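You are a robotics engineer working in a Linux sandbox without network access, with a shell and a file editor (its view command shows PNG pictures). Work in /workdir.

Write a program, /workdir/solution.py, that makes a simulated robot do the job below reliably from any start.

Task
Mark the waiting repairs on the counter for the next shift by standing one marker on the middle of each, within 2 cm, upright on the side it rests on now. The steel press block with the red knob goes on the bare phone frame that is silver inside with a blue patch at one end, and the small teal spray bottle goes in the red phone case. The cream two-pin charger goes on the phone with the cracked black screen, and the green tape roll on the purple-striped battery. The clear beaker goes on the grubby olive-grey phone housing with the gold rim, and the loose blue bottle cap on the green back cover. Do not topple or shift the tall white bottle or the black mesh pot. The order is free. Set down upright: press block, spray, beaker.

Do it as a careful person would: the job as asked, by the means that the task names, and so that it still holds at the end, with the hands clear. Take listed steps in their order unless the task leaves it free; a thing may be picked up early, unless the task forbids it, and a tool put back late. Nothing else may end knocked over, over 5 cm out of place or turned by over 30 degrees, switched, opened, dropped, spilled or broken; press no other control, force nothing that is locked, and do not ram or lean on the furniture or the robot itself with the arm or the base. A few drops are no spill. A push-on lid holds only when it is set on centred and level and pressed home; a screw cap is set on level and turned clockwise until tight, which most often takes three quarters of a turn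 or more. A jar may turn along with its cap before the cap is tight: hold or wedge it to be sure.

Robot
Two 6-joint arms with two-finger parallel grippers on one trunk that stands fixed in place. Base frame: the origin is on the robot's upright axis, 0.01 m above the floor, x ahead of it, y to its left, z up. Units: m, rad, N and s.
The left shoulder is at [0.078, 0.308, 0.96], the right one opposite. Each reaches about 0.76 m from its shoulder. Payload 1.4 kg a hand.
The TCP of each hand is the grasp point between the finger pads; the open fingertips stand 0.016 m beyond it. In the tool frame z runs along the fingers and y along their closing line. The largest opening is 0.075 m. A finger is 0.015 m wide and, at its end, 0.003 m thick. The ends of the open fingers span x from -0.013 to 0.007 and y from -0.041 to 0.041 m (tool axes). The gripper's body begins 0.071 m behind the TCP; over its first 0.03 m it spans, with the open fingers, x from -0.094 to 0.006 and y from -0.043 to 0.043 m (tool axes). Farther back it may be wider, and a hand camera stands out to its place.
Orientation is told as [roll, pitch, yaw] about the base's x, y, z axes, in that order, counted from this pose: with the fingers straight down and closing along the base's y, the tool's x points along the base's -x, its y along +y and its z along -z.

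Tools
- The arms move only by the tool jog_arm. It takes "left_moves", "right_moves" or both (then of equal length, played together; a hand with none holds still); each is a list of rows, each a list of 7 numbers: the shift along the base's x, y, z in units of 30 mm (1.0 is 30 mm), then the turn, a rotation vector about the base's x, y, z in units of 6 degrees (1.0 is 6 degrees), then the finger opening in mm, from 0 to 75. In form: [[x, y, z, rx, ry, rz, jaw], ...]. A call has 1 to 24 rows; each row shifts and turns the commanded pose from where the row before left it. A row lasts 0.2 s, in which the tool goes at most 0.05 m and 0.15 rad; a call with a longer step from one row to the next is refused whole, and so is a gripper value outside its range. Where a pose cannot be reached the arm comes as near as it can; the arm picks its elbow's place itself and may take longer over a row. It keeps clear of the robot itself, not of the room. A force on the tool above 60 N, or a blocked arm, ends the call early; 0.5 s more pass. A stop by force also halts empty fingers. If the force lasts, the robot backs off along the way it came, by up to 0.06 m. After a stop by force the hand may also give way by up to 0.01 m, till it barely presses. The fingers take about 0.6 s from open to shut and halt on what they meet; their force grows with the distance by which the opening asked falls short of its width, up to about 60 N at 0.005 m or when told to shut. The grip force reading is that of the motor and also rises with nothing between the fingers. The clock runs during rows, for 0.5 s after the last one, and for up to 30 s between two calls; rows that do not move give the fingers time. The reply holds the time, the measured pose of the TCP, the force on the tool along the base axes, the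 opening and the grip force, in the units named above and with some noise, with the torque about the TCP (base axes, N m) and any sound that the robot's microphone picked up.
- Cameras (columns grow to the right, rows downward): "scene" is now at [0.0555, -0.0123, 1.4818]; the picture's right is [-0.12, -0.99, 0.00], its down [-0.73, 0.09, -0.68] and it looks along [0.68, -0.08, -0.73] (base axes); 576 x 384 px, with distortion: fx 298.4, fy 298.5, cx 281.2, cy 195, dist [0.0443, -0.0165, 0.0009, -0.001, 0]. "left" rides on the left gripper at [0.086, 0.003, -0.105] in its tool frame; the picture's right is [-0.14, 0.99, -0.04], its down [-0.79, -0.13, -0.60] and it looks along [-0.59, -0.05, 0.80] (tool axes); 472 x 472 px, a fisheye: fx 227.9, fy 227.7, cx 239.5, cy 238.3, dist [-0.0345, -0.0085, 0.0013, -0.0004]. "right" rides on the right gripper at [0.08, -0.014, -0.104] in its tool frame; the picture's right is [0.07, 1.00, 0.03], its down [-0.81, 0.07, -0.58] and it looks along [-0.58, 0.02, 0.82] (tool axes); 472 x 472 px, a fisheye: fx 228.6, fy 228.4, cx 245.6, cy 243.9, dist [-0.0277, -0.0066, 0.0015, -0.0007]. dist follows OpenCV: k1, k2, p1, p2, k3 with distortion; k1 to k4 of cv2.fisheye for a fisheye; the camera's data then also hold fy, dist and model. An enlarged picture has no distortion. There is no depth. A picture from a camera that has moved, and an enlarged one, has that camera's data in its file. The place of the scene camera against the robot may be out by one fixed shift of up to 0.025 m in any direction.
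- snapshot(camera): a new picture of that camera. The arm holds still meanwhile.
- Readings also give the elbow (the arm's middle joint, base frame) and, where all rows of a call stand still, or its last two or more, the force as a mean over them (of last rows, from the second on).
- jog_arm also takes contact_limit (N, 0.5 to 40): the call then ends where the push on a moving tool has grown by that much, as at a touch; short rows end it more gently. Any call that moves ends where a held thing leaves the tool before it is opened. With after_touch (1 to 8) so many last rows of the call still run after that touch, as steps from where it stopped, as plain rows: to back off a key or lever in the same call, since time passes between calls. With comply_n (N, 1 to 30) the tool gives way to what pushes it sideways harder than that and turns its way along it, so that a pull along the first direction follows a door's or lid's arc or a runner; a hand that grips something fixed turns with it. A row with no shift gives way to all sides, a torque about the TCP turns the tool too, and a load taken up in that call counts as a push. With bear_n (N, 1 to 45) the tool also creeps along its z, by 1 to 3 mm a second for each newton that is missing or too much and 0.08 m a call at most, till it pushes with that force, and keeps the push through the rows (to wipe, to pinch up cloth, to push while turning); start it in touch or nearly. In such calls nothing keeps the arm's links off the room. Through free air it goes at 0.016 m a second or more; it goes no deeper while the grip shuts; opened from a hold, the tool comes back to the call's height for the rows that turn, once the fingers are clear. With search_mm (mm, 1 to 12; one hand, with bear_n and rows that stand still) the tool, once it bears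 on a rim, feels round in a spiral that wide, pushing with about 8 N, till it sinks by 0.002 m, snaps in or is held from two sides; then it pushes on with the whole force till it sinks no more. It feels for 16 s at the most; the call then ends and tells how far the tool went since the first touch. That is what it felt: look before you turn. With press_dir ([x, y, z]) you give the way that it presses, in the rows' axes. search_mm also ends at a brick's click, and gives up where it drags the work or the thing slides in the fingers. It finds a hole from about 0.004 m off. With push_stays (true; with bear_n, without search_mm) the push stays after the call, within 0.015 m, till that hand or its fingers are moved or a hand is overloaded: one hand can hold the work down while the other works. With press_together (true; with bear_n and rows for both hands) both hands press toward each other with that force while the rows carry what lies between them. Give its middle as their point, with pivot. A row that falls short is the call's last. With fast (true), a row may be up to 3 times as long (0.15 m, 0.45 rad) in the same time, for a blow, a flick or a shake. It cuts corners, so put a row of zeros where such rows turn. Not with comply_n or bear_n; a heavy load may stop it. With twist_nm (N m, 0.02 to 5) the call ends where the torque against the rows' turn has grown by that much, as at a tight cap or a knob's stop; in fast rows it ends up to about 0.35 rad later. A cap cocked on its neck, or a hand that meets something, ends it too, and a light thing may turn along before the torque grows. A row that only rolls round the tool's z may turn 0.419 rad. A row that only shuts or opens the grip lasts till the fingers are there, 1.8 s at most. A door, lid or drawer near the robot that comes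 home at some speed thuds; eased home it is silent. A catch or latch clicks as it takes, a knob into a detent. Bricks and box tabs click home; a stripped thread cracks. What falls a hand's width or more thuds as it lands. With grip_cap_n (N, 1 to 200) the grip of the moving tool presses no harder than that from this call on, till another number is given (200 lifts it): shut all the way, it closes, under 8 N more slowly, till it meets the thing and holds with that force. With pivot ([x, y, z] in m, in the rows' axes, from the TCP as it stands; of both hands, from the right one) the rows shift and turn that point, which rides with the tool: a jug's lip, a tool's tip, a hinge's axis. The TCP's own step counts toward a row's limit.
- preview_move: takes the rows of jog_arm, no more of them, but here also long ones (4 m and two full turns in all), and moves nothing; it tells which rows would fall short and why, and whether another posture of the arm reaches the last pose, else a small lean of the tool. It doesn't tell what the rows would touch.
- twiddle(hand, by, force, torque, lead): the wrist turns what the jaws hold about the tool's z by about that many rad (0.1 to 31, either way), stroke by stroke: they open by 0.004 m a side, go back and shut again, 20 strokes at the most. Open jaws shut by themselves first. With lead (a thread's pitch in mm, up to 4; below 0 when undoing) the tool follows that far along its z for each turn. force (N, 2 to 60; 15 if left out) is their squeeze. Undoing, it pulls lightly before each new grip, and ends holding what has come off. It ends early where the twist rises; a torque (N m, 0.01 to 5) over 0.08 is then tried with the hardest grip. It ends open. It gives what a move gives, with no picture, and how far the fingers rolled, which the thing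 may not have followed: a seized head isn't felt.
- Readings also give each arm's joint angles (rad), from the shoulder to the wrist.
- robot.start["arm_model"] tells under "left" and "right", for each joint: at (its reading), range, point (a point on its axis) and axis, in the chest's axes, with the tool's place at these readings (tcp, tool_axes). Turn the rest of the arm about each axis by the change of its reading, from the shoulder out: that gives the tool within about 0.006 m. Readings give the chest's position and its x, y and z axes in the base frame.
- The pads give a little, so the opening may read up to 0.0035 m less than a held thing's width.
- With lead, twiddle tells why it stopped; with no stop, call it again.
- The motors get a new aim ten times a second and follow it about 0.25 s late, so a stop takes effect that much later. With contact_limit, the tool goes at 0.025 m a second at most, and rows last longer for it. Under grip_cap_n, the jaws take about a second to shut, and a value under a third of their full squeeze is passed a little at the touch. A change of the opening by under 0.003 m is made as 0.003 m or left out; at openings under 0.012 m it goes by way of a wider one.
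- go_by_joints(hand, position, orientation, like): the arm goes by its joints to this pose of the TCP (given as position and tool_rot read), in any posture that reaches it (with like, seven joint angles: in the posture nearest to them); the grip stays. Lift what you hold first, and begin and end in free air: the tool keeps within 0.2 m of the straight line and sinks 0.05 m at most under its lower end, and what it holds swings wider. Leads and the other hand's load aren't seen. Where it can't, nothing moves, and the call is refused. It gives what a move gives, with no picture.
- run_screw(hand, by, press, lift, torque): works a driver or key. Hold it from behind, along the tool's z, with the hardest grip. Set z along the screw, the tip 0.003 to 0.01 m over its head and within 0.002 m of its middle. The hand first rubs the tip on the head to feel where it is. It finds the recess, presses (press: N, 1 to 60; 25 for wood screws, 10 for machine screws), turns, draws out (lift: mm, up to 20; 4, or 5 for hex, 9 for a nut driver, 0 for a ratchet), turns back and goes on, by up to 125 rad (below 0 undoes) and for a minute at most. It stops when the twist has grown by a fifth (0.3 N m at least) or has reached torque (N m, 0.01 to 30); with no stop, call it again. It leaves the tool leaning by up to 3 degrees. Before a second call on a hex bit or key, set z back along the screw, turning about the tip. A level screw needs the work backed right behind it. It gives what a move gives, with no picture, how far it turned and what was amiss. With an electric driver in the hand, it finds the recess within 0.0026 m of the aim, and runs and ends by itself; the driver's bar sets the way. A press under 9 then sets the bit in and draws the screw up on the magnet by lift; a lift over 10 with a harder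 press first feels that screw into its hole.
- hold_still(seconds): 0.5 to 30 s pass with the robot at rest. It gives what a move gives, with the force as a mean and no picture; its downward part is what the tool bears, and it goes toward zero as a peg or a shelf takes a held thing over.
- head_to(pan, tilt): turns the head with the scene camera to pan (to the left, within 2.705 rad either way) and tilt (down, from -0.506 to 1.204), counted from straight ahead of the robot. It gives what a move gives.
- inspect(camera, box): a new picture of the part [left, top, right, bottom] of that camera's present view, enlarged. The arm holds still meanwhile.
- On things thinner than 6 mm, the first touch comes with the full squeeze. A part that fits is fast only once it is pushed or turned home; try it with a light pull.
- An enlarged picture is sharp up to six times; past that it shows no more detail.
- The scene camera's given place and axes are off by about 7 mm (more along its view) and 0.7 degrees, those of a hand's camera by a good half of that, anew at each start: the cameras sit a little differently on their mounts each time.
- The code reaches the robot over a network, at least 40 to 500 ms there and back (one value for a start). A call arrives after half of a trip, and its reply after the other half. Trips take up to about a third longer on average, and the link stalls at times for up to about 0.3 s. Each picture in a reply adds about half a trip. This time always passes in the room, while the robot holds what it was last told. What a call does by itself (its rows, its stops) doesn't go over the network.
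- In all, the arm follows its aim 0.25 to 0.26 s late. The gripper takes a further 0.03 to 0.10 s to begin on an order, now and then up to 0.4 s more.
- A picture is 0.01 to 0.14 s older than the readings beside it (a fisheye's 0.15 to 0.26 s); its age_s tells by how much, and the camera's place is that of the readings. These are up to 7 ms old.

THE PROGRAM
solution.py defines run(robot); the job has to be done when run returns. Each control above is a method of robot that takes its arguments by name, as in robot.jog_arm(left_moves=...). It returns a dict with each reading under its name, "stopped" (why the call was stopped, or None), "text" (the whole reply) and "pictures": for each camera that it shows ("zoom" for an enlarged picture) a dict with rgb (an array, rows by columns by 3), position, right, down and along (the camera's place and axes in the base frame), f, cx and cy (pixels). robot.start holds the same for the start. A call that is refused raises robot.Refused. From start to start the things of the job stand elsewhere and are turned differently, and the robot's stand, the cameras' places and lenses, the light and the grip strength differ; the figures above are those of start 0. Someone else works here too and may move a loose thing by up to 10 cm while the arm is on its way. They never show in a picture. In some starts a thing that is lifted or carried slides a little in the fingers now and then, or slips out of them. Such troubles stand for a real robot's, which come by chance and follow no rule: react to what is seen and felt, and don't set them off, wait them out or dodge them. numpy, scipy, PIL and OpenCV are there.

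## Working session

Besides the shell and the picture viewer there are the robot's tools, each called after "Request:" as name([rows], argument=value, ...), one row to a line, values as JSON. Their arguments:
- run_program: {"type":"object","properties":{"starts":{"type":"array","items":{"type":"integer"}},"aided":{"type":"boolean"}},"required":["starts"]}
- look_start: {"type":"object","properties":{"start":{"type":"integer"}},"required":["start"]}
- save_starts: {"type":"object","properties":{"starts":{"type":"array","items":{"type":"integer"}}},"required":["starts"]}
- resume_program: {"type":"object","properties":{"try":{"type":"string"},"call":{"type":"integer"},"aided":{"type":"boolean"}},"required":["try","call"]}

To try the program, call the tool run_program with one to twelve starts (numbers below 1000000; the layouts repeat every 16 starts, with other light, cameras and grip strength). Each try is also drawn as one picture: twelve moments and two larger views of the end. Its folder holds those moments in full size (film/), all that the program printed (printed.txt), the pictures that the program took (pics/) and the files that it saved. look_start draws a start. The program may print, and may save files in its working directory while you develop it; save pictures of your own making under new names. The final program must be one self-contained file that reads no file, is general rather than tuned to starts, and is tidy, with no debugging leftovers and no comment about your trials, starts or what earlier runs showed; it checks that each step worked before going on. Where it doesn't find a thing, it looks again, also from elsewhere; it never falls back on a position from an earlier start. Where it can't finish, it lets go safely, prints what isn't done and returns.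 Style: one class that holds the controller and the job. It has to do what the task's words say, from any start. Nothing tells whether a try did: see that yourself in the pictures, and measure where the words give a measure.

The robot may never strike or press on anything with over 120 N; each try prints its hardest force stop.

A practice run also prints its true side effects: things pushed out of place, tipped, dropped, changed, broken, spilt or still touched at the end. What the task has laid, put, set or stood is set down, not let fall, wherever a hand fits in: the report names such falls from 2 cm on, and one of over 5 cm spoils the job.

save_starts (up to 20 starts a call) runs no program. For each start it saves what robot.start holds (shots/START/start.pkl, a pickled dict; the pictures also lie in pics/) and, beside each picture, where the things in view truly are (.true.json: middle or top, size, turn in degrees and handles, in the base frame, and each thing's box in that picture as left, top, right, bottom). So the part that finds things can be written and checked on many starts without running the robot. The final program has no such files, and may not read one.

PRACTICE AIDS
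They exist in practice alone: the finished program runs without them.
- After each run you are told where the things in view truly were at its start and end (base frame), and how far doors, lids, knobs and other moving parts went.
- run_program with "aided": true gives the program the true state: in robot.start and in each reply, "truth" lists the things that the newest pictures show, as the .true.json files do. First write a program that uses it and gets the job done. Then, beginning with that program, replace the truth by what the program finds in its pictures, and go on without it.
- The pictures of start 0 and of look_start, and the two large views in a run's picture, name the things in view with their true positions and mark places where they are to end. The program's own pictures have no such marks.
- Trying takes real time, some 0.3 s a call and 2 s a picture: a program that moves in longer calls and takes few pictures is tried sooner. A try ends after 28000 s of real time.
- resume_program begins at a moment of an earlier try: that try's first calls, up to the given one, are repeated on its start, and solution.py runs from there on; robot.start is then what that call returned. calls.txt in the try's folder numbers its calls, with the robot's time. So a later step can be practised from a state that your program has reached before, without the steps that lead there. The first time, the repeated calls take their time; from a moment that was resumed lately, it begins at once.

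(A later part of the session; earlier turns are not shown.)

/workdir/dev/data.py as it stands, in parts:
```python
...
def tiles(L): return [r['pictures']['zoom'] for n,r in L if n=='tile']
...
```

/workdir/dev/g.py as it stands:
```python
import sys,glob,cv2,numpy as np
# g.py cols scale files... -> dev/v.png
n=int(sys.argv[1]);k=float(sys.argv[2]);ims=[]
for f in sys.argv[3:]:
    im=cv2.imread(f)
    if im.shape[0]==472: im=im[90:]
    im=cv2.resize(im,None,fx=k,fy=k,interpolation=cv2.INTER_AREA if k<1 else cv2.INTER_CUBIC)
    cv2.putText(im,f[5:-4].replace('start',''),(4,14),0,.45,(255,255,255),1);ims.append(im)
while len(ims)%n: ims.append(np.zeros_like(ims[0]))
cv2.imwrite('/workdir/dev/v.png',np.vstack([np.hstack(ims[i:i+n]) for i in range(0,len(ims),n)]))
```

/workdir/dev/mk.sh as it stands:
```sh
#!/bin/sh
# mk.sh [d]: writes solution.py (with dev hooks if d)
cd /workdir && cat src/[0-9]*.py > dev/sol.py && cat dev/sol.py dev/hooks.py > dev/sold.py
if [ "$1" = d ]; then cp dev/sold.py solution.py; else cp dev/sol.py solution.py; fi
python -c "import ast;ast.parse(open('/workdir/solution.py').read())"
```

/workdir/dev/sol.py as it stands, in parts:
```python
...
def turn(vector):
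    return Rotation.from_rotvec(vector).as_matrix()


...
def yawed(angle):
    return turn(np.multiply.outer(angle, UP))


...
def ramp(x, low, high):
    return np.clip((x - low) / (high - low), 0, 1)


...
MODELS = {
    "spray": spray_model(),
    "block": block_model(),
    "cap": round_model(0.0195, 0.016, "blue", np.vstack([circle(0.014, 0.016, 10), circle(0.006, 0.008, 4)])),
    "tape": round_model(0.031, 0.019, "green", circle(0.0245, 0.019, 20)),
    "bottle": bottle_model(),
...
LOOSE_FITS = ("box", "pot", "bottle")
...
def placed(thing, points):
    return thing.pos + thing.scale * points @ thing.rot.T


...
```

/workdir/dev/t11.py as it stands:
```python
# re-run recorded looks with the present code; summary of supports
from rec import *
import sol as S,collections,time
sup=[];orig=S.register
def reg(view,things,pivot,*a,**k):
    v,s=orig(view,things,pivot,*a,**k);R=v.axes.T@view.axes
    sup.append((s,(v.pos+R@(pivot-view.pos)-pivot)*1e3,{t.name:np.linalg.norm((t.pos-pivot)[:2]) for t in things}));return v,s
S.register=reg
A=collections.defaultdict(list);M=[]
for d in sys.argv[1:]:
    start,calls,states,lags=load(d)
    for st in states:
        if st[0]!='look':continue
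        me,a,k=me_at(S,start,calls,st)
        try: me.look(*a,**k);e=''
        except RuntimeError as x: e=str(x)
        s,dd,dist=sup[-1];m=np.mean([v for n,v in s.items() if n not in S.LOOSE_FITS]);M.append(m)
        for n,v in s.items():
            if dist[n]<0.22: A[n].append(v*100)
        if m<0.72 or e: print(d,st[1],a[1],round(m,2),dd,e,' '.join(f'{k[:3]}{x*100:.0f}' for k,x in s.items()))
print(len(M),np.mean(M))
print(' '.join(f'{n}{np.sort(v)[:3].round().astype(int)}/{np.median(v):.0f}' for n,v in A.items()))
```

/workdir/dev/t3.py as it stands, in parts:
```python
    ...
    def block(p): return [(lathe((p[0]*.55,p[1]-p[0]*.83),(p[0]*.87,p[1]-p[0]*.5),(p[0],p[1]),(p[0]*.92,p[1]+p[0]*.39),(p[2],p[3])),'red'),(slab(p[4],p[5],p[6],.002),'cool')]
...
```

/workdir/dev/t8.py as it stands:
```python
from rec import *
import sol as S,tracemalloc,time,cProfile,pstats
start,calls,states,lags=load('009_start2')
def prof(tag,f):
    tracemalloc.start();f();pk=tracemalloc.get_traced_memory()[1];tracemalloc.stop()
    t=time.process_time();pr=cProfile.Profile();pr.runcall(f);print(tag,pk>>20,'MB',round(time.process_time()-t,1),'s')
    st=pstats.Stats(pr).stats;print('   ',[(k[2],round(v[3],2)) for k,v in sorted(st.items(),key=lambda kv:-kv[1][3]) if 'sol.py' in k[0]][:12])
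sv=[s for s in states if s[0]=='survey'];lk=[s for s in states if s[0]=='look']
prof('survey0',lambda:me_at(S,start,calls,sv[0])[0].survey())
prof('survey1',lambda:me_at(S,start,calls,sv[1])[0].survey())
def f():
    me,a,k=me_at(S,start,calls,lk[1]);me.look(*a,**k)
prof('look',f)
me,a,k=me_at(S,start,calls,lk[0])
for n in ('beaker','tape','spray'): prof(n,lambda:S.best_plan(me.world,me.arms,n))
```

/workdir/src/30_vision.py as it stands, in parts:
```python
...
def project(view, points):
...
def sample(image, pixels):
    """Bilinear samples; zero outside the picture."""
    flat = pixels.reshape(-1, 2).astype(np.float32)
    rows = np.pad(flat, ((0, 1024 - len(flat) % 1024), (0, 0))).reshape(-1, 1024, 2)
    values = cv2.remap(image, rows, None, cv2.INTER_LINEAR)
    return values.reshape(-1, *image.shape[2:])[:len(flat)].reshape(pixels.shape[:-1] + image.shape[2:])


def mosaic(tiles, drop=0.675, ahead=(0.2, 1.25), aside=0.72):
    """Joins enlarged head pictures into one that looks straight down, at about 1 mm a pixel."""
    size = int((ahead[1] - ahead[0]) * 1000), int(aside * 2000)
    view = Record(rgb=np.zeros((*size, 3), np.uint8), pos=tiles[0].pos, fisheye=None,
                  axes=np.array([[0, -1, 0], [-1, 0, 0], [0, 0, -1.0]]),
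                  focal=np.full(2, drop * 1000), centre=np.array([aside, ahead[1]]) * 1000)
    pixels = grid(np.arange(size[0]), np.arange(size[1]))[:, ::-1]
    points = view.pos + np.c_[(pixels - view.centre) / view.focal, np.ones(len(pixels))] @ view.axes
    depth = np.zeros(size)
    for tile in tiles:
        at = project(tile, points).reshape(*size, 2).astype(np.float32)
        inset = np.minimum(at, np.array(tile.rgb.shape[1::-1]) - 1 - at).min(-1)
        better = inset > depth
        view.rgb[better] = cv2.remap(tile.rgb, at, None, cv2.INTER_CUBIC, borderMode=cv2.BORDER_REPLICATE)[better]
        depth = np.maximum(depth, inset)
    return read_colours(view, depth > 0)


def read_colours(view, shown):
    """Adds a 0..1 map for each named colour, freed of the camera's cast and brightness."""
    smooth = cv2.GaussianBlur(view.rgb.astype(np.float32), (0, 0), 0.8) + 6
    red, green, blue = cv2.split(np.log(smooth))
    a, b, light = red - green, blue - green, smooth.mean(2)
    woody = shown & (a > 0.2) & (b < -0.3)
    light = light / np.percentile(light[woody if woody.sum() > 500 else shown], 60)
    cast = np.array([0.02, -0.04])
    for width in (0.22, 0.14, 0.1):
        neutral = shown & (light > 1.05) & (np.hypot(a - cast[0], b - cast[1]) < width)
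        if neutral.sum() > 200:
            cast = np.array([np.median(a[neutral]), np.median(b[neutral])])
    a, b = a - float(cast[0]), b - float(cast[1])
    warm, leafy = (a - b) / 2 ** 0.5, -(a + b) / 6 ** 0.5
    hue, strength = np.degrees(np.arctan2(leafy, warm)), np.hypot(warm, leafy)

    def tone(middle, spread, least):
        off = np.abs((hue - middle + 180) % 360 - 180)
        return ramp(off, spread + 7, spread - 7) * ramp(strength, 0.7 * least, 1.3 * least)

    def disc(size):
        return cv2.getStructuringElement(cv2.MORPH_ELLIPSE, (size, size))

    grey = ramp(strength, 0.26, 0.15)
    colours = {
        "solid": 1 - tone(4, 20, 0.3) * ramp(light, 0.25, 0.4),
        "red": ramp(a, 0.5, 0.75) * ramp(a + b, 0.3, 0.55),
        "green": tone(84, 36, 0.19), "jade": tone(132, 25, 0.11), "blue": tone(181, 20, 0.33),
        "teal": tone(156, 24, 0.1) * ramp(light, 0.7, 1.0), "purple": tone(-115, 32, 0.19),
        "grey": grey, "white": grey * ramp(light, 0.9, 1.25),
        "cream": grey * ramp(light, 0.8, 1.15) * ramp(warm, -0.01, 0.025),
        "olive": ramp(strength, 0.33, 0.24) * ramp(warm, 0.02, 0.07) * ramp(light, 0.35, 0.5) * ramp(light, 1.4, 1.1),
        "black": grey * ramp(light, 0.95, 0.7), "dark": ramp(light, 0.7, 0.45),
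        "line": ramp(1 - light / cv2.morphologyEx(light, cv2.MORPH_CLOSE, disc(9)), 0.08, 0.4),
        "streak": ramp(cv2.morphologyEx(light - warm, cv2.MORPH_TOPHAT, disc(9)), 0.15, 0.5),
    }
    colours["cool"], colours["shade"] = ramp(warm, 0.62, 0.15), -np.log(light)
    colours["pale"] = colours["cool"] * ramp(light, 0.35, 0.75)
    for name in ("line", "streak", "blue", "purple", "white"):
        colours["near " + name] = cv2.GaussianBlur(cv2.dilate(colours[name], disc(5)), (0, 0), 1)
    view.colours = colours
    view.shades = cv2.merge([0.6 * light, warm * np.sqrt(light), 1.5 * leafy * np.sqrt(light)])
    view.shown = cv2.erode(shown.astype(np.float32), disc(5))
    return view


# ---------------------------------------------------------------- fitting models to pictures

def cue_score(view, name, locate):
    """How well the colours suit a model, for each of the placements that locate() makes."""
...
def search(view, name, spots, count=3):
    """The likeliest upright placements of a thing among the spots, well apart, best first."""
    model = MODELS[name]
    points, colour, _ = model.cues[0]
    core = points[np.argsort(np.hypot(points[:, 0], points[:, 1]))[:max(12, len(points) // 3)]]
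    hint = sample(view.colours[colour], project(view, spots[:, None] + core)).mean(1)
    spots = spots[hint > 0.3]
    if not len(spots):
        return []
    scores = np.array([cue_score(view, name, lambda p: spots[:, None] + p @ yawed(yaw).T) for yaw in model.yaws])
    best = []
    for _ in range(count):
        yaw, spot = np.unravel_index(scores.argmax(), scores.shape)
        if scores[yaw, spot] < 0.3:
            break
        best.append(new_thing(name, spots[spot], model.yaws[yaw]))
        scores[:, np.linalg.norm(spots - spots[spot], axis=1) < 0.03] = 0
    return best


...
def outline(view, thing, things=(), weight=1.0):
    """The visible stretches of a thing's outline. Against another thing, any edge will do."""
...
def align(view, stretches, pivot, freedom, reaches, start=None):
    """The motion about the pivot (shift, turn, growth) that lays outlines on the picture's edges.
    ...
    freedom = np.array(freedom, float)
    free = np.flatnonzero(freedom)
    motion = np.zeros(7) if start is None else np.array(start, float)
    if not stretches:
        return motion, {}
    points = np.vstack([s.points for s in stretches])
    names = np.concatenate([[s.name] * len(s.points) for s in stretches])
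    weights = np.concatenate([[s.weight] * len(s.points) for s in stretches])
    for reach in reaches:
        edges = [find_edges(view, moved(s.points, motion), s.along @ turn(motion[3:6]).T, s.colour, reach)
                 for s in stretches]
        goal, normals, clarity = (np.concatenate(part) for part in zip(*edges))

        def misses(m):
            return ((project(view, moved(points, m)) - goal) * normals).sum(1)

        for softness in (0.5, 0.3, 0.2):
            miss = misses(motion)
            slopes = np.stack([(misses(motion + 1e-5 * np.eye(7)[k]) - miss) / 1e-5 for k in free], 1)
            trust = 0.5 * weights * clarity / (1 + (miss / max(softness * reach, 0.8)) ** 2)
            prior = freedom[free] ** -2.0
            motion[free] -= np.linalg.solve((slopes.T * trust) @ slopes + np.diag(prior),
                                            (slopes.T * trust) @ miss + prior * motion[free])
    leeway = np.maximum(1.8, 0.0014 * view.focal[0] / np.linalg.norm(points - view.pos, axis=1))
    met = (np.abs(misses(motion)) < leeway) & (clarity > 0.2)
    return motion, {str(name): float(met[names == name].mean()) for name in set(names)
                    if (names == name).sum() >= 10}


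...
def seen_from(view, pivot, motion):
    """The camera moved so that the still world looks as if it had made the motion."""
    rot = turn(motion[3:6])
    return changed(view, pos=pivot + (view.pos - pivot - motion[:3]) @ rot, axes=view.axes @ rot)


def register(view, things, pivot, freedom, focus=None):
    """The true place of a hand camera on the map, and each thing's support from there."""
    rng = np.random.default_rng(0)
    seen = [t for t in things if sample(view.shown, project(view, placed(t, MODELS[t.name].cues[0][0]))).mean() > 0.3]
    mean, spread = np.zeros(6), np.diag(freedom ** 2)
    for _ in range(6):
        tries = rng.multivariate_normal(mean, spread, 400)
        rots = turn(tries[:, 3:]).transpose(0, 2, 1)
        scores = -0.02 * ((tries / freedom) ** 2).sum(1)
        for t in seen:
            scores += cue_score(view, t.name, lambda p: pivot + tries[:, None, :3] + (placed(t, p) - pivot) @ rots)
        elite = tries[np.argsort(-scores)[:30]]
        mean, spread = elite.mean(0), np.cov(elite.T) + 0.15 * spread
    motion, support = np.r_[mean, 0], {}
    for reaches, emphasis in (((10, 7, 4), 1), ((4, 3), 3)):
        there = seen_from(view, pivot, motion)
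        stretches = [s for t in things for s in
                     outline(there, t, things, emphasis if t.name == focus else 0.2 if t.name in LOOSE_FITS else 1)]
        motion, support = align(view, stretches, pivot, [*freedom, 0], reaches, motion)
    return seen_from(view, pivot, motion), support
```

```bash
cd /workdir && cp -r src dev/src_v1 && python - <<'E'
def cut(s,a,b): return s[s.index(a):s.index(b)] if b else s[s.index(a):]
p='src/30_vision.py';s=open(p).read()
s=s.replace('''    """Bilinear samples; zero outside the picture."""''','''    """Bilinear samples, with bytes scaled to 0..1; zero outside the picture."""''')
s=s.replace('''    values = cv2.remap(image, rows, None, cv2.INTER_LINEAR)
''','''    values = cv2.remap(image, rows, None, cv2.INTER_LINEAR) / np.float32(255 if image.dtype == np.uint8 else 1)
''')
s=s.replace(cut(s,'def mosaic(','def read_colours'),'''def ray_matrix(view):
    """Takes a direction to a pinhole picture's homogeneous pixel."""
    return np.array([[view.focal[0], 0, view.centre[0]], [0, view.focal[1], view.centre[1]], [0, 0, 1]]) @ view.axes


def mosaic(tiles, drop=0.675, ahead=(0.2, 1.25), aside=0.72):
    """Joins enlarged head pictures into one that looks straight down, at about 1 mm a pixel."""
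    size = int((ahead[1] - ahead[0]) * 1000), int(aside * 2000)
    view = Record(rgb=np.zeros((*size, 3), np.uint8), pos=tiles[0].pos, fisheye=None,
                  axes=np.array([[0, -1, 0], [-1, 0, 0], [0, 0, -1.0]]),
                  focal=np.full(2, drop * 1000), centre=np.array([aside, ahead[1]]) * 1000)
    depth = np.zeros(size, np.float32)
    for tile in tiles:
        warp = ray_matrix(view) @ np.linalg.inv(ray_matrix(tile))
        rows, columns = np.indices(tile.rgb.shape[:2], np.float32)
        inset = cv2.warpPerspective(np.min([rows, columns, rows[::-1], columns[:, ::-1]], 0), warp, size[::-1])
        warped = cv2.warpPerspective(tile.rgb, warp, size[::-1], flags=cv2.INTER_CUBIC, borderMode=cv2.BORDER_REPLICATE)
        view.rgb = np.where((inset > depth)[..., None], warped, view.rgb)
        depth = np.maximum(depth, inset)
    return read_colours(view, depth > 0)


''')
s=s.replace(cut(s,'    grey = ramp(strength','    view.shades ='),'''    grey = ramp(strength, 0.26, 0.15)
    recipes = {
        "solid": lambda: 1 - tone(4, 20, 0.3) * ramp(light, 0.25, 0.4),
        "red": lambda: ramp(a, 0.5, 0.75) * ramp(a + b, 0.3, 0.55),
        "green": lambda: tone(84, 36, 0.19),
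        "jade": lambda: tone(132, 25, 0.11),
        "teal": lambda: tone(156, 24, 0.1) * ramp(light, 0.7, 1.0),
        "blue": lambda: tone(181, 20, 0.33),
        "purple": lambda: tone(-115, 32, 0.19),
        "grey": lambda: grey,
        "white": lambda: grey * ramp(light, 0.9, 1.25),
        "cream": lambda: grey * ramp(light, 0.8, 1.15) * ramp(warm, -0.01, 0.025),
        "olive": lambda: (ramp(strength, 0.33, 0.24) * ramp(warm, 0.02, 0.07)
                          * ramp(light, 0.35, 0.5) * ramp(light, 1.4, 1.1)),
        "black": lambda: grey * ramp(light, 0.95, 0.7),
        "dark": lambda: ramp(light, 0.7, 0.45),
        "cool": lambda: ramp(warm, 0.62, 0.15),
        "pale": lambda: ramp(warm, 0.62, 0.15) * ramp(light, 0.35, 0.75),
        "line": lambda: ramp(1 - light / cv2.morphologyEx(light, cv2.MORPH_CLOSE, disc(9)), 0.08, 0.4),
        "streak": lambda: ramp(cv2.morphologyEx(light - warm, cv2.MORPH_TOPHAT, disc(9)), 0.15, 0.5),
    }
    view.colours = {name: (255 * recipe()).astype(np.uint8) for name, recipe in recipes.items()}
    for name in ("line", "streak", "blue", "purple", "white"):
        view.colours["near " + name] = cv2.GaussianBlur(cv2.dilate(view.colours[name], disc(5)), (0, 0), 1)
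    view.colours["shade"] = -np.log(light)
''')
s=s.replace('''    smooth = cv2.GaussianBlur(view.rgb.astype(np.float32), (0, 0), 0.8) + 6
    red, green, blue = cv2.split(np.log(smooth))
    a, b, light = red - green, blue - green, smooth.mean(2)
''','''    a, b, light = balanced(view.rgb, shown)
@@''')
body=cut(s,'@@','    warm, leafy =');s=s.replace(body,'')
s=s.replace('def read_colours(view, shown):\n    """Adds a 0..1 map for each named colour, freed of the camera\'s cast and brightness."""','''def balanced(rgb, shown):
    """Red and blue against green, freed of the camera's cast, and lightness against the counter's wood."""
    red, green, blue = cv2.split(cv2.GaussianBlur(rgb.astype(np.float32) + 6, (0, 0), 0.8))
    a, b, light = np.log(red / green), np.log(blue / green), (red + green + blue) / 3
'''+body[2:].replace('    a, b = a - float(cast[0]), b - float(cast[1])\n','    return a - float(cast[0]), b - float(cast[1]), light\n')+'''

def read_colours(view, shown):
    """Adds a map for each named colour to a view, of which the shown part counts."""''')
s=s.replace('''    hint = sample(view.colours[colour], project(view, spots[:, None] + core)).mean(1)
    spots = spots[hint > 0.3]
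    if not len(spots):
        return []
    scores = np.array([cue_score(view, name, lambda p: spots[:, None] + p @ yawed(yaw).T) for yaw in model.yaws])
''','''    spots = spots[np.mean([sample(view.colours[colour], project(view, spots + point)) for point in core], 0) > 0.3]
    if not len(spots):
        return []
    scores = np.block([[cue_score(view, name, lambda p: batch[:, None] + p @ yawed(yaw).T)
                        for batch in np.array_split(spots, 1 + len(spots) // 1500)] for yaw in model.yaws])
''')
s=s.replace('''    for reach in reaches:
        edges''','''    millimetre = 0.001 * view.focal[0] / np.linalg.norm(points - view.pos, axis=1)
    weights = weights / np.maximum(1, millimetre / 2) ** 2
    for reach in reaches:
        edges''')
s=s.replace('''    leeway = np.maximum(1.8, 0.0014 * view.focal[0] / np.linalg.norm(points - view.pos, axis=1))
    met = (np.abs(misses(motion)) < leeway) & (clarity > 0.2)''','''    met = (np.abs(misses(motion)) < np.maximum(1.8, 1.4 * millimetre)) & (clarity > 0.2)''')
s=s.replace(cut(s,'def register(',None),'''def rough_motion(view, things, pivot, freedom):
    """The motion of the world about the pivot that best suits the things' colours."""
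    rng = np.random.default_rng(0)
    seen = [t for t in things if sample(view.shown, project(view, placed(t, MODELS[t.name].cues[0][0]))).mean() > 0.3]
    mean, spread = np.zeros(6), np.diag(freedom ** 2)
    for _ in range(6):
        tries = rng.multivariate_normal(mean, spread, 400)
        rots = turn(tries[:, 3:]).transpose(0, 2, 1)
        scores = -0.02 * ((tries / freedom) ** 2).sum(1)
        for t in seen:
            scores += cue_score(view, t.name, lambda p: pivot + tries[:, None, :3] + (placed(t, p) - pivot) @ rots)
        elite = tries[np.argsort(-scores)[:30]]
        mean, spread = elite.mean(0), np.cov(elite.T) + 0.15 * spread
    return np.r_[mean, 0]


def register(view, things, pivot, freedom, focus=None):
    """The true place of a hand camera on the map, and each thing's support from there."""
    fits = []
    for motion in (np.zeros(7), rough_motion(view, things, pivot, freedom)):
        for reaches, emphasis in (((10, 7, 4), 1), ((4, 3), 3)):
            there = seen_from(view, pivot, motion)
            stretches = [s for t in things for s in
                         outline(there, t, things, emphasis if t.name == focus else 0.2 if t.name in LOOSE_FITS else 1)]
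            motion, support = align(view, stretches, pivot, [*freedom, 0], reaches, motion)
        fits.append((seen_from(view, pivot, motion), support))
    return max(fits, key=lambda fit: sum(fit[1].values()))
''')
open(p,'w').write(s)
E
sh dev/mk.sh d; cd dev; time python t11.py 009_start{2,4,7,8}; python t8.py | head -6
```

```text
009_start4 21 beaker 0.79 [ 0.8 -0.6 -1.6] the beaker is not where it was hou94 pot66 fra86 pho93 box100 bea4 cas100 spr97 blo58 bat100 bot59
009_start4 160 charger 0.67 [-0.6 -0.7 -0.1]  hou43 pot73 fra59 pho89 box93 bea0 cov86 cha67 cas83 spr51 cap95 bat96 bot74
009_start4 213 battery 0.59 [ 1.1 -0.5  0.1]  pot58 fra7 box100 cas91 spr37 bat100 bot0
009_start4 245 tape 0.6 [-1.9 -1.2  1.1]  tap92 pot62 fra20 pho55 box69 cas73 spr32 bat88 bot0
009_start4 254 battery 0.58 [ 2.1 -0.6 -2.5]  pot71 fra22 pho73 box60 cas77 spr23 bat94 bot0
009_start4 256 battery 0.6 [-1.   0.1  1. ]  pot74 fra4 box98 cas93 spr44 bat100 bot31
009_start8 21 beaker 0.83 [-0.7  0.2 -0.3] the beaker is not where it was tap64 hou100 pot88 fra87 pho100 box100 bea3 cov88 spr100 cap100 cas100 blo67 bat100
156 0.8896140375112471
beaker[ 3  4 26]/62 spray[23 32 37]/91 housing[71 73 74]/100 block[51 52 56]/80 pot[50 66 75]/79 cover[76 80 81]/91 cap[88 90 95]/100 charger[55 67 69]/100 tape[41 49 75]/96 box[29 54 54]/95 battery[70 84 87]/100 case[73 77 87]/98 bottle[ 6 13 24]/24 phone[64 73 76]/100 frame[58 62 69]/99
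survey0 141 MB 15.8 s
    [('survey', 15.36), ('detect', 14.68), ('search', 12.92), ('cue_score', 12.47), ('project', 6.07), ('sample', 4.4), ('<lambda>', 2.06), ('refine', 1.67), ('outline', 1.06), ('cover_mask', 1.02), ('head_view', 0.68), ('mosaic', 0.68)]
survey1 141 MB 2.1 s
    [('survey', 1.73), ('detect', 0.87), ('refine', 0.87), ('head_view', 0.86), ('mosaic', 0.86), ('outline', 0.6), ('cover_mask', 0.58), ('read_colours', 0.41), ('contour', 0.26), ('trace', 0.21), ('tone', 0.16), ('align', 0.15)]
look 21 MB 2.0 s
    [('look', 2.0), ('register', 1.88), ('outline', 1.08), ('cover_mask', 0.97), ('rough_motion', 0.55), ('cue_score', 0.54), ('project', 0.51), ('contour', 0.43), ('trace', 0.35), ('align', 0.28), ('sample', 0.25), ('find_edges', 0.19)]
real	2m15.153s
user	2m13.845s
sys	0m1.212s
```

```bash
cd /workdir && python dev/g.py 2 1.6 runs/009_start4/o{255,257,161,246}_reg*
```

```text
(no output)
```

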